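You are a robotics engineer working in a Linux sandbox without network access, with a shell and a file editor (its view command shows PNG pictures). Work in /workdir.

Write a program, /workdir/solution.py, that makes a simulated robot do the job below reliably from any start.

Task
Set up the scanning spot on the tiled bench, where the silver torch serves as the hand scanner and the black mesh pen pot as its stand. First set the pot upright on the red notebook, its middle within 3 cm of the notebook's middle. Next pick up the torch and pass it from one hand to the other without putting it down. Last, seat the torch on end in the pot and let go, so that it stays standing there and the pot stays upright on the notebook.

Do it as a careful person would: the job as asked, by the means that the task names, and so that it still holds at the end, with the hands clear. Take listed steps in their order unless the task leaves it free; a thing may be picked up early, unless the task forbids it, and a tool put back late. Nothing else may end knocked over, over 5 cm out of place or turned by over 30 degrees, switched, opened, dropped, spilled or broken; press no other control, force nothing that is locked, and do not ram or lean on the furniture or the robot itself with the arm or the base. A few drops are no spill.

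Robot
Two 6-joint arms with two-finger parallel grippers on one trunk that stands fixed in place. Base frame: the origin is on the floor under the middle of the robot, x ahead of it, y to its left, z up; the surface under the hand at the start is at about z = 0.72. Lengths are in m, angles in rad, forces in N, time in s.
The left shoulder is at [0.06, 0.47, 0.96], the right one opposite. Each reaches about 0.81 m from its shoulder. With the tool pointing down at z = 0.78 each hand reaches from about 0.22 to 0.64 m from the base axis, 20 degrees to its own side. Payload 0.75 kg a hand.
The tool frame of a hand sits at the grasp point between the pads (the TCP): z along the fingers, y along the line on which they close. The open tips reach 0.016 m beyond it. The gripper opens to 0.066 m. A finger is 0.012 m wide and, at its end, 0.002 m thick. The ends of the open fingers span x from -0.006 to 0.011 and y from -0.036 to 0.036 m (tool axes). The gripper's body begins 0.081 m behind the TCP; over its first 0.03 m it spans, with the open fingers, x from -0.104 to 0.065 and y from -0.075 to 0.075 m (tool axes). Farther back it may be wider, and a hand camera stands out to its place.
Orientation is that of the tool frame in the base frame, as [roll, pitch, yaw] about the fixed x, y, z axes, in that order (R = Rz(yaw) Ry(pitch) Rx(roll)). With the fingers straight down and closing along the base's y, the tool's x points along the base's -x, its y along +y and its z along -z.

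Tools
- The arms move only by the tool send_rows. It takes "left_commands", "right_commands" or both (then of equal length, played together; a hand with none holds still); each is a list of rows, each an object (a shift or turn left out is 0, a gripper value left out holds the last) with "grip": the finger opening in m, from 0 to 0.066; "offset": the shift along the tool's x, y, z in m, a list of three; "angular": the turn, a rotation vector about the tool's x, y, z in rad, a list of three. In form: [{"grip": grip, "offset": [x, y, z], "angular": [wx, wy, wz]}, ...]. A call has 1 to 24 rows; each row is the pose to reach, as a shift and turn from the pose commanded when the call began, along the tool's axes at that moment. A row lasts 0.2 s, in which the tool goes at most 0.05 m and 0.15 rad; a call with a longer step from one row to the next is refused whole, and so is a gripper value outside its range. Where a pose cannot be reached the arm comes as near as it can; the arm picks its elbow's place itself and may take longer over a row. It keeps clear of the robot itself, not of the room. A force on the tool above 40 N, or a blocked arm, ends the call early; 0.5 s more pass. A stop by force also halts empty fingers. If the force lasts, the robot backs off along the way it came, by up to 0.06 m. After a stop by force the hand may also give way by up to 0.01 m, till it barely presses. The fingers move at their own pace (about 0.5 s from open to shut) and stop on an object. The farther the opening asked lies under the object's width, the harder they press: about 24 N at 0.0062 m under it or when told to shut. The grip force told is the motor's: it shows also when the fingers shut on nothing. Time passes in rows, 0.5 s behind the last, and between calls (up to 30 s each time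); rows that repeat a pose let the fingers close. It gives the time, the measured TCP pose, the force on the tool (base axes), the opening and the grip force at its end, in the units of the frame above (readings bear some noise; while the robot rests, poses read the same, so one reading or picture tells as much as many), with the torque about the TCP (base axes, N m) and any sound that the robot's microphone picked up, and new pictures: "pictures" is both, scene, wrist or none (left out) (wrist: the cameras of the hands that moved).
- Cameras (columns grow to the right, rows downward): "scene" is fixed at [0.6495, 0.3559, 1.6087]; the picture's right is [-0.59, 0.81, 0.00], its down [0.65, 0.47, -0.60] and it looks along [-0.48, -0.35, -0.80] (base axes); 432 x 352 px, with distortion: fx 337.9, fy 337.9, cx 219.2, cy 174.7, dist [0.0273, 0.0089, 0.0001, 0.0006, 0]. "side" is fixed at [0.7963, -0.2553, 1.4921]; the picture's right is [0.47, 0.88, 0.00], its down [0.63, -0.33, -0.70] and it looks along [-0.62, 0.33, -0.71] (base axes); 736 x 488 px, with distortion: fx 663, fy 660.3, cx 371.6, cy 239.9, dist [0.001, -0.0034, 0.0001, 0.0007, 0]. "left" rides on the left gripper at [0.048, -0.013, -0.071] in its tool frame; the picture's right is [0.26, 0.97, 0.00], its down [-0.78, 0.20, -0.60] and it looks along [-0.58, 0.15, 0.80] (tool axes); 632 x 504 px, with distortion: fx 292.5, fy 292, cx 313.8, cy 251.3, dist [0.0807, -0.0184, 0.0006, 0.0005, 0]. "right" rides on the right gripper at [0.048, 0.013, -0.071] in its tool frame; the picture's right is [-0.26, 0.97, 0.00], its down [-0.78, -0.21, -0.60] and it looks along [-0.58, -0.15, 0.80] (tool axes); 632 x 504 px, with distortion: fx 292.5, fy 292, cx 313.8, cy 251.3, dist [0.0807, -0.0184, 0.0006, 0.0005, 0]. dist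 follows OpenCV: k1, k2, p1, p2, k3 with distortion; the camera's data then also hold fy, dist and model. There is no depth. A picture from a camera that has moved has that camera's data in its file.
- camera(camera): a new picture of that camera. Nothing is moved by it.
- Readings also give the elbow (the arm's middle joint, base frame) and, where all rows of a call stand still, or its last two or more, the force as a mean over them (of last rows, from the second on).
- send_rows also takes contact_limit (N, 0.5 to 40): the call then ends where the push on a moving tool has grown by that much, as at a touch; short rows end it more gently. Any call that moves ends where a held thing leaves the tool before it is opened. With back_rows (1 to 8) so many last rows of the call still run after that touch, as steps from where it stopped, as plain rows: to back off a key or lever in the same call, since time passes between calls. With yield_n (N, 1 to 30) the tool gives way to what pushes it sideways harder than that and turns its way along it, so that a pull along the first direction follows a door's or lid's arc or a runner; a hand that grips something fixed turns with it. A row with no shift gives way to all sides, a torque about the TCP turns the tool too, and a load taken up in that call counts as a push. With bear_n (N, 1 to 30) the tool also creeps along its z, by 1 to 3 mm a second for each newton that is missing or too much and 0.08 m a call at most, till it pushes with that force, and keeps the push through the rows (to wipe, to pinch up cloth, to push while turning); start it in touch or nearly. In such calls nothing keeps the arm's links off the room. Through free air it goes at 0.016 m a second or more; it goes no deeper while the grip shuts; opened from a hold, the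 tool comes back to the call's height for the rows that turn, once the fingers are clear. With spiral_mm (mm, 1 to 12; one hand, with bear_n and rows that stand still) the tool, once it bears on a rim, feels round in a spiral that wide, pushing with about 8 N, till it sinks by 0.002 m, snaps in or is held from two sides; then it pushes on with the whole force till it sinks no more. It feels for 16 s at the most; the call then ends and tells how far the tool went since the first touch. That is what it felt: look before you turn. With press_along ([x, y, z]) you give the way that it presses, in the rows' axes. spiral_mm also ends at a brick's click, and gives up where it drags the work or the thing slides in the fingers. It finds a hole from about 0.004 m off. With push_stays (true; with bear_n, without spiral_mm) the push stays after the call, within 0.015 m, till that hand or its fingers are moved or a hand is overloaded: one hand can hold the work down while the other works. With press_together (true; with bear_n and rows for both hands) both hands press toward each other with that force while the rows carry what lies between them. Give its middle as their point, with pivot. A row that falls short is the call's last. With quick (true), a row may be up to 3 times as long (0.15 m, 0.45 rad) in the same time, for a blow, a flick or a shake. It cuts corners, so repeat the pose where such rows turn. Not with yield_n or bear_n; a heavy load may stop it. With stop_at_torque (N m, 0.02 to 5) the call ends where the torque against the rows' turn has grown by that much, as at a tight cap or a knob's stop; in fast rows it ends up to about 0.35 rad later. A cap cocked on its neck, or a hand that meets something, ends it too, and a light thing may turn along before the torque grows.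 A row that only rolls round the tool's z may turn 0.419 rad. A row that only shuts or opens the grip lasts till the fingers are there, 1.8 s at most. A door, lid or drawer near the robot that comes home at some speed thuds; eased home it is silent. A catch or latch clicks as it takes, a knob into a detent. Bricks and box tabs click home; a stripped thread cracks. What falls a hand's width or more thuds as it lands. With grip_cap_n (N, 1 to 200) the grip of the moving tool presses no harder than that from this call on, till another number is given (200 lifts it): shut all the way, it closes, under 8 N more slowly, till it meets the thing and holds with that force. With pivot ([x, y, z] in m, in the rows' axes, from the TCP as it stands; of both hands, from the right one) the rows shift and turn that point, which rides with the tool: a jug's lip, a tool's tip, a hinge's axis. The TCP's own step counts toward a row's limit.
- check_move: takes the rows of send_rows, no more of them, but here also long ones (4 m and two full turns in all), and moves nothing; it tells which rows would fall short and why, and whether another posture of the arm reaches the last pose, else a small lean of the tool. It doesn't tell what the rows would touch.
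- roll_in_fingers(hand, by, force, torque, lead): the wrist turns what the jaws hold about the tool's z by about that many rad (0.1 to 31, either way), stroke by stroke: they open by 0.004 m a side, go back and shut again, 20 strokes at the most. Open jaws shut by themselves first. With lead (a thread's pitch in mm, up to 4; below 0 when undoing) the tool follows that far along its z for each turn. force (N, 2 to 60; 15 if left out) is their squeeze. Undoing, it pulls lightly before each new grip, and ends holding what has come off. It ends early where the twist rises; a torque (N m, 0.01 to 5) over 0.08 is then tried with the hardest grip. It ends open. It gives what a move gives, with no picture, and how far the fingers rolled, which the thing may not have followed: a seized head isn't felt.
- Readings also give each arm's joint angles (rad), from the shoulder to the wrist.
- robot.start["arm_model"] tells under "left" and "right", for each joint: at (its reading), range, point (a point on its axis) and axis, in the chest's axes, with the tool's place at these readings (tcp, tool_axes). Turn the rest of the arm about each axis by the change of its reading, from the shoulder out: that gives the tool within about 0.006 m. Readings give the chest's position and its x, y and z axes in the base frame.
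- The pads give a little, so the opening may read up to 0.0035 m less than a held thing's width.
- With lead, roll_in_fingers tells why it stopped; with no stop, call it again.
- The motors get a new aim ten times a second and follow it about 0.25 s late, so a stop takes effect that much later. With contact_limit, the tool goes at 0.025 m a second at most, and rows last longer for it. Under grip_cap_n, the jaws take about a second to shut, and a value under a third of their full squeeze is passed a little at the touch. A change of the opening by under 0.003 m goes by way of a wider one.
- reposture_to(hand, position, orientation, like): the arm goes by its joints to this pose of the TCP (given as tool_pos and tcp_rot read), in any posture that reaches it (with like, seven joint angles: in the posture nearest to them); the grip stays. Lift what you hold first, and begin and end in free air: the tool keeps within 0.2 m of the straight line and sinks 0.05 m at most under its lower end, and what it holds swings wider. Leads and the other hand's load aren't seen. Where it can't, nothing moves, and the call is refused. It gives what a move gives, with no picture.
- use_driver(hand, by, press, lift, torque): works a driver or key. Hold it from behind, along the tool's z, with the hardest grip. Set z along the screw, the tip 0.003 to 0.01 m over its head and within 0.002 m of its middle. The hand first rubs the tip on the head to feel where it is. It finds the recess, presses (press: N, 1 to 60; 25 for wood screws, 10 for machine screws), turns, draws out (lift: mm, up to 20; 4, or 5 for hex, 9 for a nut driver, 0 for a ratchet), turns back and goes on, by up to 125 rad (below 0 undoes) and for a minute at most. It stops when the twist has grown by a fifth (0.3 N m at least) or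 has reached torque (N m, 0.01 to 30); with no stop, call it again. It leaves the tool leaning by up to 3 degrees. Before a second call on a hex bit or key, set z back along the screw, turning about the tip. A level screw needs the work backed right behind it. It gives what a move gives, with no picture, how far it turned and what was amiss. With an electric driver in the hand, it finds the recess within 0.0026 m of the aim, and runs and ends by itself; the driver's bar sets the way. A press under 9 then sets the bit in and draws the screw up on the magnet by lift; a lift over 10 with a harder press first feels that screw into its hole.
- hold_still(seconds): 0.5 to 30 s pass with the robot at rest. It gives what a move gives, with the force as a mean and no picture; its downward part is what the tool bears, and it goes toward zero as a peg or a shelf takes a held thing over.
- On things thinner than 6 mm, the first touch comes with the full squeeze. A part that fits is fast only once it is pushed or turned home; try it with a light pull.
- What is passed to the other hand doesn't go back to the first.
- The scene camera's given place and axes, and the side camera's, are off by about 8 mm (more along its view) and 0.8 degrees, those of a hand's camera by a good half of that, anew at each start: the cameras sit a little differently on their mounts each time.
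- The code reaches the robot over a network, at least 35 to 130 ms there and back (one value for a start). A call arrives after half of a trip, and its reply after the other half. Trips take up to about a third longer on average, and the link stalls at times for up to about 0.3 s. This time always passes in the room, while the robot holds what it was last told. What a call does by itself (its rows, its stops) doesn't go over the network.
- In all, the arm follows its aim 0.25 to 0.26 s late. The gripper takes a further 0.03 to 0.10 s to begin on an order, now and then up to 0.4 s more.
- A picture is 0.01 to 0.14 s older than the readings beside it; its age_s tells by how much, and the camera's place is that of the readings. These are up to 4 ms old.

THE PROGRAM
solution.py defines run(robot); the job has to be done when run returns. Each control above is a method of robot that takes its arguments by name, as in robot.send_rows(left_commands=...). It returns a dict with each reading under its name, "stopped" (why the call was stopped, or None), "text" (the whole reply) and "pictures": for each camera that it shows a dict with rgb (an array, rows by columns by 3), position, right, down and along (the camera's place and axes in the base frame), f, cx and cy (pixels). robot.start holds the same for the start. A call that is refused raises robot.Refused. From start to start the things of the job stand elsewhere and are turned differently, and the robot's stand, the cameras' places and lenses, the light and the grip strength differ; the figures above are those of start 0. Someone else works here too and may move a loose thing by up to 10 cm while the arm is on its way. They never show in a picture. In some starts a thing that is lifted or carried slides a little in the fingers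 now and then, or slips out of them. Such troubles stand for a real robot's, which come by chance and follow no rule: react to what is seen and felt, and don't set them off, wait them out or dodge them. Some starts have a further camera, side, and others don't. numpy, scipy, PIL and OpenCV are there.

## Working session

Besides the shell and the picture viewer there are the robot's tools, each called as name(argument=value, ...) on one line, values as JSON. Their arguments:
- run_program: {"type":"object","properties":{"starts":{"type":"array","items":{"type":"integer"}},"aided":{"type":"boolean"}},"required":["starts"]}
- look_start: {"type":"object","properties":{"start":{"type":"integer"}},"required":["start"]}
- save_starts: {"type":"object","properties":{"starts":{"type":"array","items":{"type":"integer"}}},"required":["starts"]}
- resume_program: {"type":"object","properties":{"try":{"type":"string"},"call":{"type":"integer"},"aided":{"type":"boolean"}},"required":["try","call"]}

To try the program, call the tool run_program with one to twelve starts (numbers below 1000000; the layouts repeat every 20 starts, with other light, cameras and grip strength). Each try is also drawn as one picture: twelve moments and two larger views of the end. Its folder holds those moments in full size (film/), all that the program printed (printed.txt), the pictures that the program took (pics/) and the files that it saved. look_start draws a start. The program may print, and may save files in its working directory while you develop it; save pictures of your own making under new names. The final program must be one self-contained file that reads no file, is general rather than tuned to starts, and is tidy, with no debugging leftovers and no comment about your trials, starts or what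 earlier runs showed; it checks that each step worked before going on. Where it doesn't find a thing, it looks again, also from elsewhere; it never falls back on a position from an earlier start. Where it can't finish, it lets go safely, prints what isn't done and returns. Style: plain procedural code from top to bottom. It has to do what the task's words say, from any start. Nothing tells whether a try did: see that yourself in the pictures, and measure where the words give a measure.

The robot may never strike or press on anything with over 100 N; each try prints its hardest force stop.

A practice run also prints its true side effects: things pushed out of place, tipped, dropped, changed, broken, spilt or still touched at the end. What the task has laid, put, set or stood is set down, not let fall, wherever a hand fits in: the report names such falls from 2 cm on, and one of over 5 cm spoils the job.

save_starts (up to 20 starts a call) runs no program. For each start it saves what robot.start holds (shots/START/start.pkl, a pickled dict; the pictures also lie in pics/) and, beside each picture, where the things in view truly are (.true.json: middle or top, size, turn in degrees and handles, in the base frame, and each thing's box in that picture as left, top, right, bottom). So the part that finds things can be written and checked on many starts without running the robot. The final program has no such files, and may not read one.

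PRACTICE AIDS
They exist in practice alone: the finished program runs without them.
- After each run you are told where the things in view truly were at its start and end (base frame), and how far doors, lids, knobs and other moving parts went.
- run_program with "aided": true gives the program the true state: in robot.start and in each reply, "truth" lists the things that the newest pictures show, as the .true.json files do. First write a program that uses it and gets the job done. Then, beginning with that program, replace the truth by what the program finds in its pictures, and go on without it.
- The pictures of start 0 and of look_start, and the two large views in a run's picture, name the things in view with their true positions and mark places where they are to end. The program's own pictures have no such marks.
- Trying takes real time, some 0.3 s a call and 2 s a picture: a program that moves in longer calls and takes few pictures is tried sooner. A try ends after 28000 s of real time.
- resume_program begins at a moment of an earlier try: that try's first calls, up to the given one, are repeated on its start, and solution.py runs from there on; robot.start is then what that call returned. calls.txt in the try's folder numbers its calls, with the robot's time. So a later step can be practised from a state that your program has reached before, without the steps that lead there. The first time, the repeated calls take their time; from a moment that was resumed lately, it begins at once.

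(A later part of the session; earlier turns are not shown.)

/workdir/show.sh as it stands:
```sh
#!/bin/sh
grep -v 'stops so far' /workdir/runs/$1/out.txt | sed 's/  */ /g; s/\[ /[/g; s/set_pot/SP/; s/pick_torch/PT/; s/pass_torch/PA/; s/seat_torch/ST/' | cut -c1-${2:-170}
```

```bash
cd /workdir && cat src/b_vision.py
```

```text
# ---------------------------------------------------------------- seeing
# A thing's pose is six numbers: its middle, then its axis (pot: up; torch: tail to head;
# notebook: along its long side). Poses are found by laying the known outline over the picture.

def prepare(picture, hand=None):
    """An undistorted picture with its camera and a mask of what the open fingers leave visible."""
    matrix = np.array([[picture["f"], 0, picture["cx"]], [0, picture.get("fy", picture["f"]), picture["cy"]], [0, 0, 1]])
    size = picture["rgb"].shape[1::-1]
    maps = cv2.initUndistortRectifyMap(matrix, np.array(picture.get("dist", np.zeros(5)), float), None, matrix, size, cv2.CV_32F)
    visible = cv2.remap(np.ones(size[::-1], np.uint8), *maps, cv2.INTER_NEAREST)
    if hand:
        for finger in FINGERS_IN_VIEW:
            cv2.fillPoly(visible, [np.int32(finger * [SIDE[hand], 1] * picture["f"] + matrix[:2, 2])], 0)
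    return {"rgb": cv2.remap(picture["rgb"], *maps, cv2.INTER_LINEAR, borderMode=cv2.BORDER_REPLICATE).astype(np.float32),
            "visible": np.pad(visible[2:-2, 2:-2], 2) > 0, "matrix": matrix, "place": np.array(picture["position"]),
            "axes": np.array([picture["right"], picture["down"], picture["along"]])}


def pixel_index(view, points):
    """Flat pixel numbers of points given in the camera's frame; those outside fall on the border."""
    rows, columns = view["visible"].shape
    depth = np.maximum(points[..., 2], 1e-4)
    (fx, _, cx), (_, fy, cy) = view["matrix"][:2].tolist()
    return (np.clip(fy * points[..., 1] / depth + cy + 0.5, 0, rows - 1).astype(int) * columns
            + np.clip(fx * points[..., 0] / depth + cx + 0.5, 0, columns - 1).astype(int))


def silver_field(view, pixels_per_mm):
    """Nil where the picture looks like bare metal (grey, light, unevenly lit), down to minus one elsewhere."""
    rgb = cv2.GaussianBlur(view["rgb"], (0, 0), 1) + 10
    grey = rgb.min(-1)
    white = np.median(rgb[grey >= np.percentile(grey, 85)], 0)
    rgb, grey = rgb / white, grey / white.min()
    neutral = np.clip((rgb.min(-1) / rgb.max(-1) - 0.68) / 0.14, 0, 1)
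    patch = np.ones((2 * int(3 * pixels_per_mm) + 3,) * 2, np.uint8)
    light = np.clip((cv2.dilate(grey, patch) - 0.3) / 0.2, 0, 1) * np.clip((grey - 0.15) / 0.1, 0, 1)
    uneven = np.clip((cv2.dilate(grey, patch) / cv2.erode(grey, patch) - 1.06) / 0.14, 0, 1)
    return np.where(view["visible"], neutral * light * uneven - 1, -0.3).ravel()


def edge_fields(view, thing, slack, pixels_per_mm):
    """How near each pixel lies to an edge of each direction, lenient and strict, with a spare last layer."""
    rgb = view["rgb"]
    if thing == "pot":
        mesh_wire = 2 * int(1.2 * pixels_per_mm) + 1
        rgb = cv2.morphologyEx(rgb, cv2.MORPH_CLOSE, cv2.getStructuringElement(cv2.MORPH_ELLIPSE, (mesh_wire,) * 2))
    red, green, blue = np.moveaxis(np.log(cv2.GaussianBlur(rgb, (0, 0), 0.9) + 15), -1, 0)
    layers = [(red + green + blue) / 3]
    if thing == "torch":
        layers += [cv2.GaussianBlur(c, (0, 0), 0.8) for c in (1.2 * (red - green), 0.8 * (blue - green))]
    gx, gy = (np.array([cv2.Sobel(c, cv2.CV_32F, *order, scale=1 / 8) for c in layers]) for order in ((1, 0), (0, 1)))
    steep = np.sqrt((gx ** 2 + gy ** 2).sum(0))
    if thing == "torch":
        angle = np.arctan2(2 * (gx * gy).sum(0), (gx ** 2 - gy ** 2).sum(0)) / 2
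    else:
        angle = np.arctan2(gy[0], gx[0])
    cos, sin = np.cos(angle), np.sin(angle)
    v, u = np.indices(steep.shape, np.float32)
    beside = {d: cv2.remap(steep, u + d * cos, v + d * sin, cv2.INTER_LINEAR) for d in (-3, -1, 1, 3)}
    sharp = np.maximum(steep - np.minimum(beside[-3], beside[3]), 0)
    faint = max(3 * np.percentile(steep, 30), 0.008 if thing == "torch" else 0.025)
    edge = (steep >= np.maximum(beside[-1], beside[1])) * view["visible"] * sharp ** 2 / (sharp ** 2 + faint ** 2)
    kernels = [cv2.getStructuringElement(shape, (3, 3)) for shape in (cv2.MORPH_CROSS, cv2.MORPH_RECT)]
    fields = np.zeros((2, DIRECTIONS + 1, edge.size), np.float32)
    for k, way in enumerate(np.arange(DIRECTIONS) * 2 * np.pi / DIRECTIONS):
        agree = cos * np.cos(way) + sin * np.sin(way)
        agree = np.abs(agree) if thing == "torch" else agree
        for level, reach in enumerate((slack, 2)):
            field = (edge * np.clip((agree - 0.87) / 0.1, 0, 1)).astype(np.float32)
            for n in range(reach + 1):
                field = np.maximum(field, cv2.dilate(field, kernels[n % 2]) * (1 - 0.8 / reach))
            field -= 0.6 * cv2.blur(field, (15 + 4 * reach,) * 2)
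            fields[level, k] = np.where(view["visible"], field, UNSEEN).ravel()
    return fields


def red_fields(view, slack):
    """How well each pixel suits the notebook's surroundings and its cover, blurred and sharp."""
    red, green, blue = np.moveaxis(cv2.GaussianBlur(view["rgb"], (0, 0), 0.8), -1, 0)
    cover = np.clip(((red - green - np.abs(green - blue)) / (red + 20) - 0.1) / 0.1, 0, 1) * view["visible"]
    other = (1 - cover) * np.clip((green - 35) / 25, 0, 1) * view["visible"]
    return np.array([[cv2.GaussianBlur(sign * (cover - other) + 2 * UNSEEN * (1 - cover - other), (0, 0), blur).ravel()
                      for sign in (-1, 1)] for blur in (slack, 1)])


def outline(thing, middle, axis, stride=1):
    """Outline points and their outward normals for a pot or torch posed in the camera's frame."""
    ahead = -(middle * axis).sum(-1, keepdims=True)
    facing = -middle - ahead * axis
    away = norm(facing)[:, None]
    frame = np.stack([facing / away, np.cross(axis, facing) / away, axis], 1)
    along, radius, slope, side = FLANKS[thing][::stride].T
    cos = np.clip((radius + slope * (ahead - along)) / away, -1, 1)
    sin = side * np.sqrt(1 - cos ** 2)
    points = [np.stack(np.broadcast_arrays(radius * cos, radius * sin, along), -1)]
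    normals = [np.stack(np.broadcast_arrays(cos, sin, -slope), -1)]
    along, radius, wire, angle = RINGS[thing][::stride].T
    cos, sin = np.cos(angle) * np.sign((along - ahead) * along), np.sin(angle)
    rise = ahead - along
    out = unit(np.stack([cos * np.abs(rise), sin * np.abs(rise), (radius - away * cos) * np.sign(rise)], -1))
    points.append(np.stack(np.broadcast_arrays(radius * cos, radius * sin, along), -1) + wire[:, None] * out)
    normals.append(np.sign(wire)[:, None] * out)
    return middle[:, None] + np.concatenate(points, 1) @ frame, np.concatenate(normals, 1) @ frame


def edge_match(view, field, points, normals):
    way = np.rint(np.arctan2(normals[..., 1], normals[..., 0]) * DIRECTIONS / (2 * np.pi)).astype(int) % DIRECTIONS
    return field[way, pixel_index(view, points)].mean(1)


def agreement(thing, view, field, poses, stride=1):
    """For each pose, how well the picture shows the thing there (about 0 to 1)."""
    middle = np.float32((poses[:, :3] - view["place"]) @ view["axes"].T)
    axis = np.float32(unit(poses[:, 3:]) @ view["axes"].T)
    if thing == "notebook":
        across = unit(np.cross(axis, view["axes"][:, 2]))
        points = middle[:, None] + BOOK_PROBES[::stride, :2] @ np.stack([across, axis], 1)
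        return field[np.int32(BOOK_PROBES[::stride, 2] > 0), pixel_index(view, points)].mean(1)
    points, normals = outline(thing, middle, axis, stride)
    shown = edge_match(view, field, points, normals)
    if thing == "torch":
        shown += field[-1, pixel_index(view, (points - 0.008 * normals)[:, ::2])].mean(1)
    return shown


def fit(thing, views, seeds, doubt, shiny=False):
    """The pose that suits the views best, and its score; doubt(poses) counts against unlikely ones."""
    fields = []
    for view in views:
        scale = min(0.001 * view["matrix"][0, 0] / np.median(norm(seeds[:, :3] - view["place"])), 3)
        slack = int(np.clip(6 * scale, 3, 10))
        fields.append(red_fields(view, slack) if thing == "notebook" else edge_fields(view, thing, slack, scale))
        if shiny:
            fields[-1][:, -1] = 0.4 * silver_field(view, scale) + 0.05

    def score(poses, level, stride=1):
        shown = np.mean([agreement(thing, v, f[level], poses, stride) for v, f in zip(views, fields)], 0)
        return shown - 0.01 * doubt(poses) - np.square(norm(poses[:, 3:]) - 1)

    rough = np.concatenate([score(seeds[i:i + 4000], 0, 3) for i in range(0, len(seeds), 4000)])
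    seeds = seeds[np.argsort(-rough)[:2000]]
    seeds = seeds[np.argsort(-score(seeds, 0))]
    found = []
    while len(seeds) and len(found) < 10:
        pose, _ = climb(lambda p: score(p, 0), seeds[0], [0.004] * 3 + [0.04] * 3, 5, 160)
        found.append(climb(lambda p: score(p, 1), pose, [0.002] * 3 + [0.02] * 3, 6, 160))
        seeds = seeds[norm((seeds - seeds[0]) * ([1] * 3 + [0.08] * 3)) > 0.013]
    found.sort(key=lambda f: -f[1])
    pose, _ = max((climb(lambda p: score(p, 1), pose, [0.0025] * 3 + [0.025] * 3, 14, 320) for pose, _ in found[:3]),
                  key=lambda f: f[1])
    pose[3:] = unit(pose[3:])
    return pose, (score(pose[None], 1) + 0.01 * doubt(pose[None]))[0]


def fit_near(thing, views, guess, shift, tilt):
    """Fit a thing that is expected within about shift (m) and tilt (rad) of a guessed pose."""
    spread = np.r_[np.broadcast_to(shift, 3), np.broadcast_to(tilt, 3)]
    seeds = guess + spread * RNG.normal(size=(40000, 6))
    seeds[:, 3:] = unit(seeds[:, 3:])
    return fit(thing, views, seeds, lambda poses: np.square((poses - guess) / spread).sum(1))


def fit_resting(thing, view, around, radius):
    """Fit a thing that rests, turned any way, within a radius of a point at the height of its middle."""
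    step, headings = {"pot": (0.004, 1), "notebook": (0.015, 24), "torch": (0.007, 48)}[thing]
    steps = np.arange(-radius, radius, step)
    spots = around + grid(steps, steps, [-0.012, 0, 0.012] if thing == "pot" else [0])
    shown = view["visible"].ravel()[pixel_index(view, (spots - view["place"]) @ view["axes"].T)]
    spots = spots[(norm(spots - around) < np.where(shown, radius, 0.03))]
    axes = [UP] if thing == "pot" else about("z", np.arange(headings) * 2 * np.pi / headings)[..., 0]
    seeds = np.c_[np.repeat(spots, headings, 0), np.tile(axes, (len(spots), 1))]

    def doubt(poses):
        tilt = norm(poses[:, 3:5]) if thing == "pot" else poses[:, 5] - (TORCH_SLOPE if thing == "torch" else 0)
        return np.square((poses[:, 2] - around[2]) / 0.012) + np.square(tilt / 0.06)

    return fit(thing, [view], seeds, doubt, shiny=thing == "torch")


def fit_lens(picture, hand):
    """How far a hand's camera sits off its given place, in its own axes, judged by the open fingers."""
    view, (pos, rot) = prepare(picture), tool(hand)
    sides = np.diff(FINGER_CORNERS, axis=0)
    points = np.vstack([FINGER_CORNERS[:-1] + share * sides for share in np.linspace(0.15, 0.85, 8)])
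    points = (pos + np.vstack([points, points * [1, -1, 1]]) @ rot.T - view["place"]) @ view["axes"].T
    sides = np.vstack([sides] * 8 + [sides * [-1, 1, -1]] * 8) @ rot.T @ view["axes"].T
    field = edge_fields(dict(view, rgb=view["rgb"] + 60), "fingers", 8, 1).mean(0)

    def score(mounts):
        roll = about("z", mounts[:, 3])
        seen = (points - mounts[:, None, :3]) @ roll
        return edge_match(view, field, seen, np.cross(sides @ roll, seen))

    across = np.arange(-0.012, 0.0121, 0.001)
    mounts = grid(across, across, 2 * across, [0])
    return climb(score, mounts[score(mounts).argmax()], [0.001, 0.001, 0.002, 0.01])[0][:3]
```

```bash
cd /workdir && cat src/c_job.py; cat src/d_log.py
```

```text
# ---------------------------------------------------------------- looking about

def require(condition, complaint):
    if not condition:
        raise RuntimeError(complaint)


def look(robot, camera):
    view = prepare(robot.camera(camera=camera)["pictures"][camera], camera if camera in SIDE else None)
    view["place"] += lens_shift.get(camera, np.zeros(3)) @ view["axes"]
    return view


def pot_post(height=POT_HEIGHT):
    return [(places["pot"], POT_RADIUS, BOOK_Z + height)] if "pot" in places else []


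def parked(hand):
    return np.abs(joints(hand) - rest_posture(hand)).max() < 0.15


def park(robot, hand):
    if not parked(hand):
        travel(robot, hand, rest_posture(hand), pot_post(TORCH_LENGTH))


def look_at(robot, hand, target, distance, steep, heading=None):
    posts = pot_post(TORCH_LENGTH)
    travel(robot, hand, view_posture(hand, target, distance, steep, heading, posts), posts)
    return look(robot, hand)


def find(robot, thing):
    """Find a resting thing with a hand's camera: where the fixed cameras suggest, else all over the bench."""
    middle = at_height(SURVEY.mean(0), RESTING_Z[thing])
    hint, _ = max((fit_resting(thing, look(robot, camera), middle, 0.6)
                   for camera in robot.start["pictures"] if camera not in SIDE), key=lambda found: found[1])
    for spot in [hint[:3], *SURVEY[np.argsort(norm(SURVEY - hint[:3]))]]:
        spot = at_height(spot, RESTING_Z[thing])
        hand = "left" if spot[1] > 0 else "right"
        park(robot, OTHER[hand])
        pose, score = fit_resting(thing, look_at(robot, hand, spot, 0.35, 1.15), spot, 0.22)
        if score > SURE[thing]:
            return pose
    raise RuntimeError(f"the {thing} is not to be seen")


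def pot_offset(robot, eye):
    """How far the pot's foot is from the notebook's middle; None where they cannot both be seen."""
    foot = places["pot"]
    for turn in (0, 0.5, -0.5):
        view = look_at(robot, eye, foot, 0.39, 0.95, bearing(eye, foot) + turn)
        book, book_score = fit_resting("notebook", view, foot, 0.16)
        pot, pot_score = fit_resting("pot", view, foot + POT_HEIGHT / 2 * UP, 0.08)
        if book_score > SURE["notebook"] and pot_score > SURE["pot"]:
            rays = np.array([pot[:3] - POT_HEIGHT / 2 * pot[3:], book[:3]]) - view["place"]
            return (rays[0] / rays[0, 2] - rays[1] / rays[1, 2]) * (BOOK_Z - view["place"][2])
    return None


def look_by_pot(robot, eye):
    """A view whose camera is set right by the upright pot in it, and where the pot seemed to stand."""
    view, middle = look(robot, eye), places["pot"] + POT_HEIGHT / 2 * UP
    pot, score = fit_resting("pot", view, middle, 0.13)
    require(score > SURE["pot"] and norm(pot[:3] - middle) < 0.06, "the pot is not to be seen where it was set")
    level = turn_onto(pot[3:], UP)
    view.update(place=middle + level @ (view["place"] - pot[:3]), axes=view["axes"] @ level.T)
    return view, at_height(pot[:3], BOOK_Z)


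# ---------------------------------------------------------------- gripping

def holds(hand, thing):
    least, most = HELD_WIDTH[thing]
    return least < readings[hand + "_grip_width"] < most and readings[hand + "_gripper_force"] > 2


def in_hand(hand, pose):
    pos, rot = tool(hand)
    return np.r_[(pose[:3] - pos) @ rot, pose[3:] @ rot]


def in_room(hand, held):
    pos, rot = tool(hand)
    return np.r_[pos + rot @ held[:3], rot @ held[3:]]


def torch_balls(pose):
    return np.c_[pose[:3] + TORCH_BALLS[:, :1] * pose[3:], TORCH_BALLS[:, 1]]


def line_up(robot, hand, thing, pose, grasp):
    """Bring the open fingers up to a resting thing by their own camera; gives its pose as last seen."""
    pos, rot = grasp(pose)
    travel(robot, hand, inverse(hand, pos - 0.08 * rot[:, 2] + 0.04 * UP, rot, inverse(hand, pos, rot)[0])[0], pot_post())
    for back in (0.085, 0.065, 0.065, 0.065):
        settle(robot, hand, pos - back * rot[:, 2], rot, within=0.006)
        seen, score = fit_resting(thing, look(robot, hand), at_height(pose[:3], RESTING_Z[thing]), 0.12)
        change = norm(seen[:3] - pose[:3])
        require(score > SURE[thing] and change < 0.045 and seen[3:] @ pose[3:] > 0.95, f"the {thing} is not where it was")
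        pose = seen
        pos, rot = grasp(pose)
        if back < 0.08 and change < 0.012:
            break
    return pose


def touch_down(robot, hand):
    """Lower the tool gently until it, or what it holds, bears on something."""
    for _ in range(4):
        pos, rot = tool(hand)
        if send(robot, hand, [{}] * 8, bear_n=3, press_along=list(-UP @ rot)) or pos[2] - tool(hand)[0][2] < 0.003:
            break


def grip(robot, hand, thing):
    set_grip(robot, hand, 0)
    if not holds(hand, thing):
        set_grip(robot, hand, OPEN)
        raise RuntimeError(f"the {hand} hand has missed the {thing}")


def withdraw(robot, hand):
    """Draw an empty hand back along its fingers and open it."""
    pos, rot = tool(hand)
    slide(robot, hand, pos - 0.075 * rot[:, 2] + 0.01 * UP)
    if readings[hand + "_grip_width"] < OPEN - 0.005:
        set_grip(robot, hand, OPEN)


# ---------------------------------------------------------------- the pot

def pinch(hand, pot, side, lean, yaw):
    """Tool poses that pinch the wall of an upright pot from above."""
    rot = about("z", bearing(hand, pot[:3]) + yaw) @ about("y", np.pi - lean)
    rim = pot[:3] + (POT_HEIGHT / 2 - 0.003) * pot[3:] + (POT_RADIUS - 0.002) * side[..., None] * rot[..., 1]
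    return rim - turned(rot, np.array([0.003, 0, -0.012])), rot


def plan_pinch(hand, ends):
    """The cost and the side, lean and yaw of the pinch that serves best at both ends of the pot's way."""
    choices = grid([1, -1], np.radians(np.arange(0, 46, 5)), np.radians(np.arange(-90, 91, 10)))
    cost = 8 * choices[:, 1] ** 2 + 0.2 * choices[:, 2] ** 2
    for pot in ends:
        q, strain = inverse(hand, *pinch(hand, pot, *choices.T))
        cost = cost + strain + crowding(room(arm_balls(hand, q), BENCH_Z + 0.04), 0.025)
    return cost.min(), hand, choices[cost.argmin()]


def carry_pot(robot, hand, pot, goal, choice):
    """Pinch the pot, carry it low to the notebook and put it right there under the other hand's camera."""
    pot = line_up(robot, hand, "pot", pot, lambda pose: pinch(hand, pose, *choice))
    pos, rot = pinch(hand, pot, *choice)
    settle(robot, hand, pos + 0.05 * UP, rot, within=0.004)
    slide(robot, hand, pos + 0.005 * UP, rot, 0.01)
    settle(robot, hand, pos, rot, within=0.005)
    grip(robot, hand, "pot")
    settle(robot, hand, pos + 0.045 * UP, rot, 0.01, 0.008)
    pos, rot = pinch(hand, goal, *choice)
    foot = at_height(goal[:3] - pos, 0)
    for tries_left in (2, 1, 0):
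        require(holds(hand, "pot"), "the pot has slipped from the fingers")
        settle(robot, hand, pos + 0.03 * UP, rot, within=0.005)
        require(holds(hand, "pot"), "the pot has slipped from the fingers")
        slide(robot, hand, pos + 0.012 * UP, rot, 0.006)
        touch_down(robot, hand)
        places["pot"] = at_height(tool(hand)[0] + foot, BOOK_Z)
        offset = pot_offset(robot, OTHER[hand])
        if offset is None or norm(offset) < 0.014 or not tries_left:
            break
        if norm(offset) > 0.03:
            park(robot, OTHER[hand])
        pos = tool(hand)[0] - offset
        settle(robot, hand, tool(hand)[0] + 0.03 * UP, rot, within=0.012)
    set_grip(robot, hand, 0.05)
    slide(robot, hand, tool(hand)[0] + 0.1 * UP)
    set_grip(robot, hand, OPEN)


def pot_is_set(robot, eye, within=0.02):
    park(robot, OTHER[eye])
    offset = pot_offset(robot, eye)
    return offset is not None and norm(offset) < within


def set_pot(robot):
    """Stand the pot on the middle of the notebook, unless it is there already."""
    goal = np.r_[at_height(find(robot, "notebook")[:3], BOOK_Z + POT_HEIGHT / 2), UP]
    pot = np.r_[at_height(find(robot, "pot")[:3], RESTING_Z["pot"]), UP]
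    places["pot"] = at_height(pot[:3], BOOK_Z)
    places.setdefault("pot at first", places["pot"])
    cost, hand, choice = min(plan_pinch(hand, (pot, goal)) for hand in SIDE)
    if norm(pot - goal) < 0.06 and pot_is_set(robot, hand):
        return
    require(cost < 40, "the pot or the notebook is out of reach")
    park(robot, OTHER[hand])
    carry_pot(robot, hand, pot, goal, choice)
    require(pot_is_set(robot, OTHER[hand]), "the pot is not on the middle of the notebook")


# ---------------------------------------------------------------- the torch

def clasp(torch, along, flip, lean, roll):
    """Tool poses that take a lying torch from above, at a place along its axis."""
    rot = about("z", np.arctan2(torch[4], torch[3]) + flip) @ about("x", roll) @ about("y", np.pi - lean)
    return torch[:3] + along[..., None] * torch[3:], rot


def plan_clasp(hand, torch, along):
    """The cost and the parameters of the best grasp near a place along the torch."""
    choices = grid(along + np.array([0, 0.006, -0.01, -0.02]) * np.sign(along), [0, np.pi],
                   np.radians(np.arange(-50, 51, 5)), np.radians(np.arange(-25, 26, 5)))
    q, cost = inverse(hand, *clasp(torch, *choices.T))
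    balls, body = arm_balls(hand, q), torch_balls(torch)
    cost = cost + 100 * np.abs(choices[:, 0] - along) + 3 * choices[:, 2] ** 2 + 20 * choices[:, 3] ** 2
    cost = cost + 0.5 * (choices[:, 1] == 0) + crowding(room(balls, BENCH_Z, pot_post()), 0.02)
    cost = cost + crowding(gap_between((balls[0][:, :3], balls[1][:3]), (body[:, :3], body[:, 3])), 0.008)
    return cost.min(), hand, choices[cost.argmin()]


def pick_torch(robot, taker):
    """Pick up the torch, by its tail where the hand that it was passed to has lost it; gives hand and hold."""
    torch = find(robot, "torch")
    torch[2], torch[5] = TORCH_Z, TORCH_SLOPE
    places["torch"] = torch[:3]
    cost, hand, choice = plan_clasp(taker, torch, -0.045) if taker else (np.inf, None, None)
    if cost > 15:
        cost, hand, choice = min(plan_clasp(hand, torch, 0.009) for hand in SIDE if hand != taker)
    require(cost < 60, "the torch is out of reach")
    park(robot, OTHER[hand])
    torch = line_up(robot, hand, "torch", torch, lambda pose: clasp(pose, *choice))
    pos, rot = clasp(torch, *choice)
    settle(robot, hand, pos - 0.04 * rot[:, 2], rot, within=0.005)
    slide(robot, hand, pos + 0.008 * UP, rot, 0.01)
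    touch_down(robot, hand)
    slide(robot, hand, tool(hand)[0] + 0.012 * UP)  # The soft arm hardly rises by this; it unloads the fingertips.
    grip(robot, hand, "torch")
    held = in_hand(hand, torch) * [1, 0, 1, 1, 0, 1]
    slide(robot, hand, pos + 0.15 * UP - 0.04 * rot[:, 2])
    require(holds(hand, "torch"), "the torch has slipped from the fingers")
    return hand, held


def upright(held, heading):
    """Tool axes that hold the torch head down with the fingers pointing along a heading."""
    up = -unit(held[3:])
    left = unit(np.cross(up, [0, 0, 1]))
    return about("z", heading) @ np.array([np.cross(left, up), left, up])


def tail_hold(pitch):
    """The torch in a hand that has it by the tail, with the fingers pitched towards its head."""
    return np.outer([TAIL_GRIP, 1], [np.cos(pitch), 0, np.sin(pitch)]).ravel()


def plan_seat(hand, held, like=None):
    """The cost and tool pose of standing the torch in the pot, and the posture for hovering above that."""
    rot = upright(held, bearing(hand, places["pot"]) + np.radians(np.arange(-60, 61, 2)))
    pos = places["pot"] + SEATED * UP - turned(rot, held[:3])
    q, cost = inverse(hand, pos, rot)
    above, strain = inverse(hand, pos + HOVER * UP, rot, q)
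    cost = cost + strain + 0.3 * norm(q - above) ** 2 + crowding(room(arm_balls(hand, q), BENCH_Z + 0.06, pot_post()), 0.02)
    if like is not None:
        cost = cost + 20 * norm(rot[..., 2] - like[:, 2]) ** 2
    best = cost.argmin()
    return cost[best], pos[best], rot[best], above[best]


def plan_pass(giver, held, taken):
    """Tool poses of the two hands on the upright torch, over the free bench beside the notebook."""
    taker = OTHER[giver]
    spot = places["pot"] + 0.17 * unit(places["pot at first"] - places["pot"])

    def poses(x):
        tilt = about("x", x[..., 3]) @ about("y", x[..., 4])
        rots = tilt @ upright(held, x[..., 5]), tilt @ upright(taken, x[..., 6])
        return [(x[..., :3] - turned(rot, hold[:3]), rot) for rot, hold in zip(rots, (held, taken))]

    def score(x):
        cost = 40 * norm((x[:, :3] - spot)[:, :2]) ** 2 + 3 * x[:, 2] + 2 * norm(x[:, 3:5]) ** 2
        arms = []
        for hand, hold, (pos, rot) in zip((giver, taker), (held, taken), poses(x)):
            q, strain = inverse(hand, pos, rot)
            cost = cost + strain + inverse(hand, pos - 0.08 * rot[..., 2], rot, q)[1]
            cost = cost + crowding(room(arm_balls(hand, q, torch_balls(hold)), BENCH_Z + 0.06, pot_post()), 0.06)
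            arms.append(arm_balls(hand, q))
        return -cost - crowding(gap_between(*arms), 0.05)

    guesses = [np.r_[at_height(spot, BENCH_Z + 0.25), 0, 0, k * np.pi / 2, bearing(taker, spot)] for k in range(4)]
    plans = [climb(score, guess, [0.05, 0.05, 0.04, 0.3, 0.3, 0.6, 0.4], 14, 400) for guess in guesses]
    return poses(max(plans, key=lambda plan: plan[1])[0])


def pass_torch(robot, giver, held):
    """Offer the torch head down and take it by the tail with the other hand; gives the new hold."""
    taker = OTHER[giver]
    taken = tail_hold(min(np.radians(np.arange(5, 46, 5)), key=lambda p: plan_seat(taker, tail_hold(p))[0] + 3 * (p - 0.4) ** 2))
    offer, (pos, rot) = plan_pass(giver, held, taken)
    park(robot, taker)
    travel(robot, giver, inverse(giver, *offer)[0], pot_post(), torch_balls(held))
    require(holds(giver, "torch"), "the torch has slipped from the fingers")
    settle(robot, giver, *offer, within=0.008)
    torch = in_room(giver, held)
    ready, _ = inverse(taker, pos - 0.12 * rot[:, 2], rot, inverse(taker, pos, rot)[0])
    travel(robot, taker, ready, pot_post() + [(torch[:3], 0.03, torch[2] + 0.09)])
    for back, doubt in ((0.11, 0.018), (0.06, 0.012), (0.04, 0.008)):
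        settle(robot, taker, pos - back * rot[:, 2], rot, within=0.005)
        require(holds(giver, "torch"), "the torch has slipped from the fingers")
        torch, score = fit_near("torch", [look(robot, taker)], torch, doubt, 0.08)
        require(score > 0.28, "the torch is not to be seen in the hand that offers it")
        rot = turn_onto(rot @ taken[3:], torch[3:]) @ rot
        pos = torch[:3] - rot @ taken[:3]
    settle(robot, taker, pos + 0.003 * rot[:, 2], rot, 0.012)
    grip(robot, taker, "torch")
    set_grip(robot, giver, OPEN)
    withdraw(robot, giver)
    return taken


def seat_torch(robot, hand, held):
    """Lower the torch into the pot, watched by the other hand's camera, and let go once it stands."""
    eye, column = OTHER[hand], pot_post(HOVER + TORCH_LENGTH)
    _, pos, rot, above = plan_seat(hand, held)

    def watch(turn):
        target = places["pot"] + 0.07 * UP
        return view_posture(eye, target, 0.27, 0.9, bearing(eye, target) + RNG.normal(turn, 0.08), column, [joints(hand), above])

    travel(robot, eye, watch(-0.5 * SIDE[eye]), pot_post() + [(tool(hand)[0], 0.03, tool(hand)[0][2] + 0.04)])
    require(holds(hand, "torch"), "the torch has slipped from the fingers")
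    travel(robot, hand, inverse(hand, pos + (HOVER + 0.03) * UP, rot, above)[0], pot_post(), torch_balls(held))
    require(holds(hand, "torch"), "the torch has slipped from the fingers")
    settle(robot, hand, pos + HOVER * UP, rot, within=0.005)
    first, _ = look_by_pot(robot, eye)
    travel(robot, eye, watch(0.5 * SIDE[eye]), column)
    second, foot = look_by_pot(robot, eye)
    torch, score = fit_near("torch", [first, second], in_room(hand, held), 0.018, 0.12)
    require(holds(hand, "torch"), "the torch has slipped from the fingers")
    require(score > 0.28, "the torch is not to be seen over the pot")
    _, pos, rot, _ = plan_seat(hand, in_hand(hand, torch), rot)
    settle(robot, hand, pos + (POT_HEIGHT + 0.018) * UP, rot, 0.01)
    require(norm(look_by_pot(robot, eye)[1] - foot) < 0.015, "the pot is not where it was")
    for height in (POT_HEIGHT - 0.025, 0.012):
        require(not slide(robot, hand, pos + height * UP, rot, 0.008), "the torch does not go into the pot")
    touch_down(robot, hand)
    require(tool(hand)[0][2] < pos[2] + 0.035, "the torch does not go into the pot")
    set_grip(robot, hand, OPEN)
    withdraw(robot, hand)
    park(robot, hand)


def torch_stands(robot, eye):
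    """Whether the torch is seen to stand on end in the pot."""
    foot = places["pot"]
    park(robot, OTHER[eye])
    for turn in (0.5, 0, -0.5):
        view = look_at(robot, eye, foot + 0.07 * UP, 0.29, 0.9, bearing(eye, foot) + turn * SIDE[eye])
        pot, pot_score = fit_resting("pot", view, foot + POT_HEIGHT / 2 * UP, 0.1)
        standing = np.r_[pot[:3] + (SEATED - POT_HEIGHT / 2) * pot[3:], -pot[3:]]
        torch, score = fit_near("torch", [view], standing, 0.008, 0.12)
        if pot_score > SURE["pot"] and score > SURE["torch"] and norm(torch[:3] - standing[:3]) < 0.025:
            return True
    return False


def lay_down(robot, hand, held):
    """Lay the held torch on a free place of the bench and let go."""
    rot = about("z", np.radians(np.arange(0, 360, 15))) @ about("y", np.pi / 2) @ upright(held, 0.0)
    spots = at_height(np.array([places["torch"], places["pot at first"]]), TORCH_Z)
    q, cost = inverse(hand, spots[:, None] - turned(rot, held[:3]), rot)
    q = q.reshape(-1, 6)[np.argmin(cost + crowding(room(arm_balls(hand, q), BENCH_Z, pot_post()), 0.02))]
    _, _, pos, rot = forward(hand, q)
    park(robot, OTHER[hand])
    travel(robot, hand, inverse(hand, pos + 0.12 * UP, rot, q)[0], pot_post(), torch_balls(held))
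    slide(robot, hand, pos + 0.02 * UP, rot)
    touch_down(robot, hand)
    set_grip(robot, hand, OPEN)
    withdraw(robot, hand)


# ---------------------------------------------------------------- the job

def stand_back(robot):
    """After a mishap, draw the empty hands back and lift a held torch clear of the pot."""
    for hand in sorted(SIDE, key=lambda hand: holds(hand, "torch")):
        pos, rot = tool(hand)
        if holds(hand, "torch"):
            settle(robot, hand, at_height(pos, max(pos[2], BOOK_Z + HOVER + SEATED + TAIL_GRIP)), rot, 0.01, 0.015)
        elif not parked(hand):
            withdraw(robot, hand)


def run(robot):
    readings.update(robot.start)
    places.clear()
    lens_shift.update({hand: fit_lens(robot.start["pictures"][hand], hand) for hand in SIDE})
    hand = held = taker = None
    undone, mishaps = STEPS, 0
    for _ in range(14):
        try:
            if hand and holds(hand, "torch") and mishaps >= 3:
                lay_down(robot, hand, held)
            if not (hand and holds(hand, "torch")):
                if taker and torch_stands(robot, OTHER[taker]):
                    undone = [] if pot_is_set(robot, OTHER[taker], 0.03) else STEPS[:1]
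                    break
                undone = STEPS
                set_pot(robot)
                undone = STEPS[1:]
                hand, held = pick_torch(robot, taker)
                mishaps = 0
            if hand != taker:
                held = pass_torch(robot, hand, held)
                hand = taker = OTHER[hand]
            undone = STEPS[2:]
            seat_torch(robot, hand, held)
        except (RuntimeError, robot.Refused) as mishap:
            print(f"Trying again: {mishap}.")
            mishaps += 1
            stand_back(robot)
    if hand and holds(hand, "torch"):
        lay_down(robot, hand, held)
    for hand in SIDE:
        park(robot, hand)
    print("Not done: " + "; ".join(undone) + "." if undone else "Done.")


# ================================================================ development logging (not part of the final program)
import pickle,sys,inspect,traceback,time as _time
LOG=[];TR={}
def _where():
    return '>'.join(f'{f.function}' for f in reversed(inspect.stack(0)[2:]) if f.function in _STEPS)
_STEPS={'find','pot_offset','look_by_pot','line_up','touch_down','grip','withdraw','set_pot','pick_torch','pass_torch','seat_torch','torch_stands','park','travel','settle','lay_down','right_pot','carry_pot','look_at'}
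def _tr():
    return ' '.join(f"{n[0] if n!='pen pot' else 'p'}{np.round(np.array(t['centre'])*1000).astype(int)}t{t['tilt']}" for n,t in TR.items() if n in('pen pot','torch'))
class _Robot:
    def __init__(s,r): s.r=r;s.start=r.start;s.Refused=r.Refused;s.note(r.start)
    def note(s,r):
        for t in r.get('truth') or []: TR[t['name']]=t
    def camera(s,camera):
        r=s.r.camera(camera=camera);s.note(r);p=dict(r['pictures'][camera]);p['png']=cv2.imencode('.png',p.pop('rgb'))[1]
        LOG.append(dict(tag=_where(),cam=camera,pic=p,fits=[],readings={**{k:v for k,v in readings.items() if k not in('pictures','text','arm_model')},'truth':list(TR.values())}))
        return r
    def said(s,r,h,kind):
        s.note(r);print(f"{r['time']:6.1f} {_where():42s} {kind} {h[0]} {np.round(np.array(r[h+'_tool_pos'])*1000).astype(int)} g{r[h+'_grip_width']*1000:.1f} F{np.round(r[h+'_contact_force']).astype(int)} {_tr()}", 'STOP '+r['stopped'] if r['stopped'] else '')
        for l in r['text'].split('\n'):
            if l and not l.startswith(('left','right','chest','time','stops so far')) and not(r['stopped'] and r['stopped'][:30] in l): print('TEXT',l[:200])
        return r
    def send_rows(s,**k): return s.said(s.r.send_rows(**k),'left' if 'left_commands' in k else 'right','rows')
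    def reposture_to(s,**k): return s.said(s.r.reposture_to(**k),k['hand'],'repo')
_fit=fit
def fit(thing,views,*a,**k):
    p,sc=_fit(thing,views,*a,**k);t=TR.get({'pot':'pen pot'}.get(thing,thing))
    LOG[-1]['fits'].append((thing,p.copy(),sc,views[-1]['place'],views[-1]['axes']))
    print(f"   FIT #{len(LOG)-1} {LOG[-1]['cam']} {LOG[-1]['tag']} {thing} {sc:.2f} {np.round(p[:3]*1000).astype(int)} {p[3:].round(2)}",'err '+str(np.round((p[:3]-t['centre'])*1000).astype(int)) if t else '')
    return p,sc
def _tell(f):
    def g(*a,**k):
        r=f(*a,**k)
        if f.__name__=='plan_seat':
            if inspect.stack(0)[1].function!='<lambda>': print('   PLAN seat',round(r[0],2),r[3].round(2),'held',a[1].round(3))
        else: print('   PLAN',f.__name__,[np.round(x,3).tolist() if not isinstance(x,str) else x for x in r] if isinstance(r,tuple) else r)
        return r
    return g
fit_lens,plan_pinch,plan_clasp,plan_seat,pot_offset=map(_tell,(fit_lens,plan_pinch,plan_clasp,plan_seat,pot_offset))
_run=run
def run(robot):
    np.set_printoptions(suppress=True,linewidth=200,precision=3);keep=sys.stdout;sys.stdout=open('out.txt','w',buffering=1)
    try: _run(_Robot(robot))
    except Exception: print('CRASH',traceback.format_exc()[-600:].replace('\n',' | '))
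    finally:
        pickle.dump(LOG,open('log.pkl','wb'));sys.stdout=keep
        for l in open('out.txt'):
            if l[0] not in ' 0123456789r' or 'STOP' in l: print(l[:7]+l[l.index('STOP'):][:110].rstrip() if 'STOP' in l else l.rstrip()[:600 if 'CRASH' in l else 140])
```

```bash
cd /workdir && cp -r src src_bak_009 && ./show.sh 009_start29 150 | awk 'NR>=95' | head -130; ls runs/009_start29 runs/009_start29/film
```

```text
 104.6 PT>grip rows l [326 443 741] g27.1 F[10 0 -1] p[333 230 782]t0 t[334 447 742]t2 
 107.6 PT rows l [331 444 923] g0.0 F[5 0 4] p[333 230 782]t0 t[361 399 737]t108 STOP stopped in row 11 (left hand): the held thing left the tool; the
TEXT heard: thud
Trying again: the torch has slipped from the fingers.
 109.3 withdraw rows l [337 446 1000] g0.0 F[0 0 -9] p[333 230 782]t0 t[361 399 737]t108 
 110.9 withdraw rows l [337 447 1000] g66.0 F[1 0 -8] p[333 230 782]t0 t[361 399 737]t108 
 FIT #24 scene SP>find notebook 0.71 [355 221 734] [-0.88 -0.47 0.01] err [27 -21 8]
 FIT #25 side SP>find notebook 0.73 [337 235 734] [0.89 0.45 0.03] err [9 -7 8]
 113.1 SP>find>look_at>travel repo l [283 299 985] g66.0 F[9 -7 4] p[333 230 782]t0 t[361 399 737]t108 
 FIT #26 left SP>find>look_at notebook 0.89 [338 252 733] [0.9 0.43 0.02] err [10 10 7]
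 FIT #27 scene SP>find pot 0.57 [355 212 783] [0.02 0. 1. ] err [22 -18 1]
 FIT #28 side SP>find pot 0.61 [337 231 779] [0.01 -0.03 1. ] err [4 1 -3]
 116.6 SP>find>look_at>travel repo l [282 296 1022] g66.0 F[1 0 -8] p[333 230 782]t0 t[361 399 737]t108 
 FIT #29 left SP>find>look_at pot 0.51 [341 242 782] [-0.04 -0.04 1. ] err [8 12 0]
 PLAN plan_pinch [0.0, 'left', [-1.0, 0.0, 0.0]]
 PLAN plan_pinch [217.003, 'right', [-1.0, 0.785, -0.349]]
 118.6 SP>pot_offset>look_at>travel repo l [228 350 1000] g66.0 F[5 -6 6] p[333 230 782]t0 t[361 399 737]t108 
 FIT #30 left SP>pot_offset>look_at notebook 0.88 [336 255 732] [0.9 0.44 0.03] err [8 13 6]
 FIT #30 left SP>pot_offset>look_at pot 0.58 [336 243 781] [-0.04 -0.02 1. ] err [3 13 -1]
 PLAN pot_offset [0.002 -0.011 -0. ]
 FIT #31 scene PT>find torch 0.69 [377 381 737] [-0.85 -0.53 -0.04] err [16 -18 0]
 FIT #32 side PT>find torch 0.64 [370 392 746] [-0.73 -0.67 0.15] err [9 -7 9]
 123.8 PT>find>look_at>travel repo l [296 414 993] g66.0 F[-9 2 -6] p[333 230 782]t0 t[361 399 737]t108 
 FIT #33 left PT>find>look_at torch 0.44 [366 416 735] [-0.83 -0.55 0.1 ] err [5 17 -2]
 PLAN plan_clasp [0.013, 'left', [0.009, 3.142, 0.0, 0.0]]
 PLAN plan_clasp [4228.58, 'right', [0.015, 3.142, 0.873, 0.436]]
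 126.4 PT>line_up>travel repo l [352 411 857] g66.0 F[-10 1 2] p[333 230 782]t0 t[361 399 737]t108 
 127.6 PT>line_up>settle rows l [364 411 826] g66.0 F[0 -1 5] p[333 230 782]t0 t[361 399 737]t108 
 FIT #34 left PT>line_up torch 0.41 [360 406 736] [-0.83 -0.55 0.07] err [-1 7 -1]
 129.6 PT>line_up>settle rows l [354 402 802] g66.0 F[3 0 6] p[333 230 782]t0 t[361 399 737]t108 
 FIT #35 left PT>line_up torch 0.46 [362 405 737] [-0.83 -0.55 0.08] err [1 6 0]
 131.6 PT>settle rows l [354 399 779] g66.0 F[2 0 7] p[333 230 782]t0 t[361 399 737]t108 
 133.1 PT rows l [354 399 745] g66.0 F[1 -1 6] p[333 230 782]t0 t[361 399 737]t108 
 135.2 PT>touch_down rows l [352 400 736] g66.0 F[-3 -1 8] p[333 230 782]t0 t[361 399 737]t108 
 137.4 PT>touch_down rows l [352 400 736] g66.0 F[-2 1 10] p[333 230 782]t0 t[361 399 737]t108 
 138.4 PT rows l [347 401 739] g66.0 F[3 -2 -10] p[333 230 782]t0 t[361 399 737]t108 
 139.7 PT>grip rows l [348 401 740] g26.5 F[6 -2 -4] p[333 230 782]t0 t[357 405 738]t106 
 142.5 PT rows l [352 400 924] g26.5 F[0 0 -12] p[333 230 782]t0 t[361 402 921]t106 
refused 1.149174074050746
 145.0 PA>travel repo l [427 314 924] g26.5 F[2 0 6] p[333 230 782]t0 t[438 315 927]t90 
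 146.4 PA>travel repo l [456 205 966] g26.5 F[-1 1 4] p[333 230 782]t0 t[464 206 975]t84 
 148.4 PA>travel repo l [344 33 915] g26.5 F[2 -4 3] p[333 230 782]t0 t[353 40 930]t93 
 151.6 PA>travel repo r [290 -76 1012] g65.7 F[2 3 8] p[333 230 782]t0 t[352 40 929]t93 
 152.6 PA>settle rows r [290 -70 1006] g65.7 F[-7 -11 2] p[333 230 782]t0 t[352 40 929]t93 
 153.5 PA>settle rows r [292 -66 1012] g65.7 F[-7 -10 -2] p[333 230 782]t0 t[352 40 929]t93 
 FIT #36 right PA torch 0.42 [347 53 926] [0.05 0. -1. ] err [-5 13 -3]
 155.8 PA>settle rows r [318 2 992] g65.7 F[-6 -13 1] p[333 230 782]t0 t[352 40 928]t93 
 FIT #37 right PA torch 0.41 [349 53 929] [0.05 -0. -1. ] err [-3 13 1]
 157.4 PA>settle rows r [326 20 992] g65.7 F[-8 -14 1] p[333 230 782]t0 t[352 40 928]t93 
 FIT #38 right PA torch 0.40 [350 53 928] [0.07 0.02 -1. ] err [-2 13 0]
 159.6 PA>settle rows r [347 55 977] g65.7 F[-8 -12 4] p[333 230 782]t0 t[352 40 928]t93 
 161.2 PA>grip rows r [348 55 977] g25.1 F[-7 -11 5] p[333 230 782]t0 t[352 41 927]t93 
 162.5 PA rows l [343 34 912] g66.1 F[1 0 4] p[333 230 782]t0 t[352 41 925]t93 
 164.1 PA>withdraw rows l [307 98 916] g66.1 F[6 -8 -11] p[333 230 782]t0 t[352 41 925]t93 
 PLAN seat 10.04 [1.19 0.92 0.77 -0. 0.14 -0. ] held [0.05 0. 0.013 0.966 0. 0.259]
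 166.4 ST>travel repo l [310 162 992] g66.1 F[4 -10 -5] p[333 230 782]t0 t[353 41 925]t93 
 168.4 ST>travel repo l [294 362 956] g66.1 F[8 -2 -2] p[333 230 782]t0 t[353 42 925]t93 
 170.7 ST>travel repo r [342 241 1014] g24.7 F[-14 -36 -5] p[333 230 782]t0 t[342 225 965]t91 
 171.6 ST>settle rows r [340 243 1010] g24.3 F[3 9 4] p[333 230 782]t0 t[340 229 961]t92 
 172.6 ST>settle rows r [342 243 1005] g24.3 F[4 7 5] p[333 230 782]t0 t[342 228 956]t92 
 FIT #39 left ST>look_by_pot pot 0.60 [326 238 775] [-0.02 -0.01 1. ] err [-7 8 -7]
 175.3 ST>travel repo l [238 336 978] g66.1 F[8 -4 5] p[333 230 782]t0 t[342 228 954]t92 
 177.0 ST>travel repo l [223 290 967] g66.1 F[1 0 5] p[333 230 782]t0 t[341 228 953]t92 
 FIT #40 left ST>look_by_pot pot 0.45 [342 233 788] [-0.08 -0.01 1. ] err [9 3 6]
 FIT #40 left ST>look_by_pot torch 0.50 [353 241 957] [-0.06 0.04 -1. ] err [12 13 4]
 PLAN seat 9.64 [1.21 0.92 0.8 0.16 0.13 -0.24] held [0.043 -0.011 0.014 0.959 0.073 0.273]
 180.1 ST>settle rows r [327 245 982] g24.3 F[1 1 4] p[333 230 782]t0 t[331 229 934]t93 
 FIT #41 left ST>look_by_pot pot 0.45 [340 233 790] [-0.09 -0.02 1. ] err [7 3 8]
 182.8 ST rows r [325 247 938] g24.3 F[-4 -4 4] p[333 230 782]t0 t[329 231 889]t92 
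 183.5 ST rows r [325 247 937] g24.3 F[-4 -2 4] p[333 230 782]t0 t[329 231 889]t92 
 185.7 ST>touch_down rows r [324 248 908] g24.3 F[-7 -6 13] p[333 230 782]t0 t[327 231 861]t91 
 187.8 ST>touch_down rows r [326 249 887] g24.3 F[-2 -5 12] p[333 230 782]t0 t[330 233 840]t91 
 190.0 ST>touch_down rows r [328 248 866] g24.3 F[0 -14 6] p[333 230 782]t0 t[334 232 819]t93 
 192.1 ST>touch_down rows r [328 248 866] g24.3 F[-1 -12 7] p[333 230 782]t0 t[334 233 819]t93 
 193.5 ST rows r [328 249 864] g65.8 F[-2 -14 6] p[333 230 782]t0 t[334 233 819]t93 
 194.7 ST>withdraw rows r [314 214 850] g65.8 F[10 27 -10] p[333 230 782]t0 t[334 232 819]t93 
 199.0 ST>park>travel repo r [408 -342 1094] g65.8 F[15 5 6] p[333 230 782]t0 t[334 232 819]t93 
 200.3 torch_stands>look_at>travel repo l [240 278 983] g66.1 F[-5 8 -5] p[333 230 782]t0 t[334 232 819]t93 
 FIT #42 left torch_stands>look_at pot 0.45 [342 235 787] [-0.07 -0.03 1. ] err [9 5 5]
 FIT #42 left torch_stands>look_at torch 0.53 [343 239 826] [0.13 0.02 -0.99] err [9 7 7]
 203.5 pot_offset>look_at>travel repo l [229 350 1000] g66.1 F[8 -7 4] p[333 230 782]t0 t[334 232 819]t93 
 FIT #43 left pot_offset>look_at notebook 0.84 [336 255 731] [-0.9 -0.44 -0.03] err [8 13 5]
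 FIT #43 left pot_offset>look_at pot 0.50 [337 243 781] [-0.05 -0.04 1. ] err [4 13 -1]
 PLAN pot_offset [0.004 -0.011 -0. ]
 206.4 park>travel repo l [400 344 1099] g66.1 F[-12 3 -9] p[333 230 782]t0 t[334 232 819]t93 
Done.
runs/009_start29:
calls.txt
film
film.png
log.pkl
out.txt
pics
printed.txt
solution.py

runs/009_start29/film:
00_0s.png
01_11s.png
02_20s.png
03_44s.png
04_63s.png
05_81s.png
06_92s.png
07_109s.png
08_119s.png
09_152s.png
10_180s.png
11_206s.png
```

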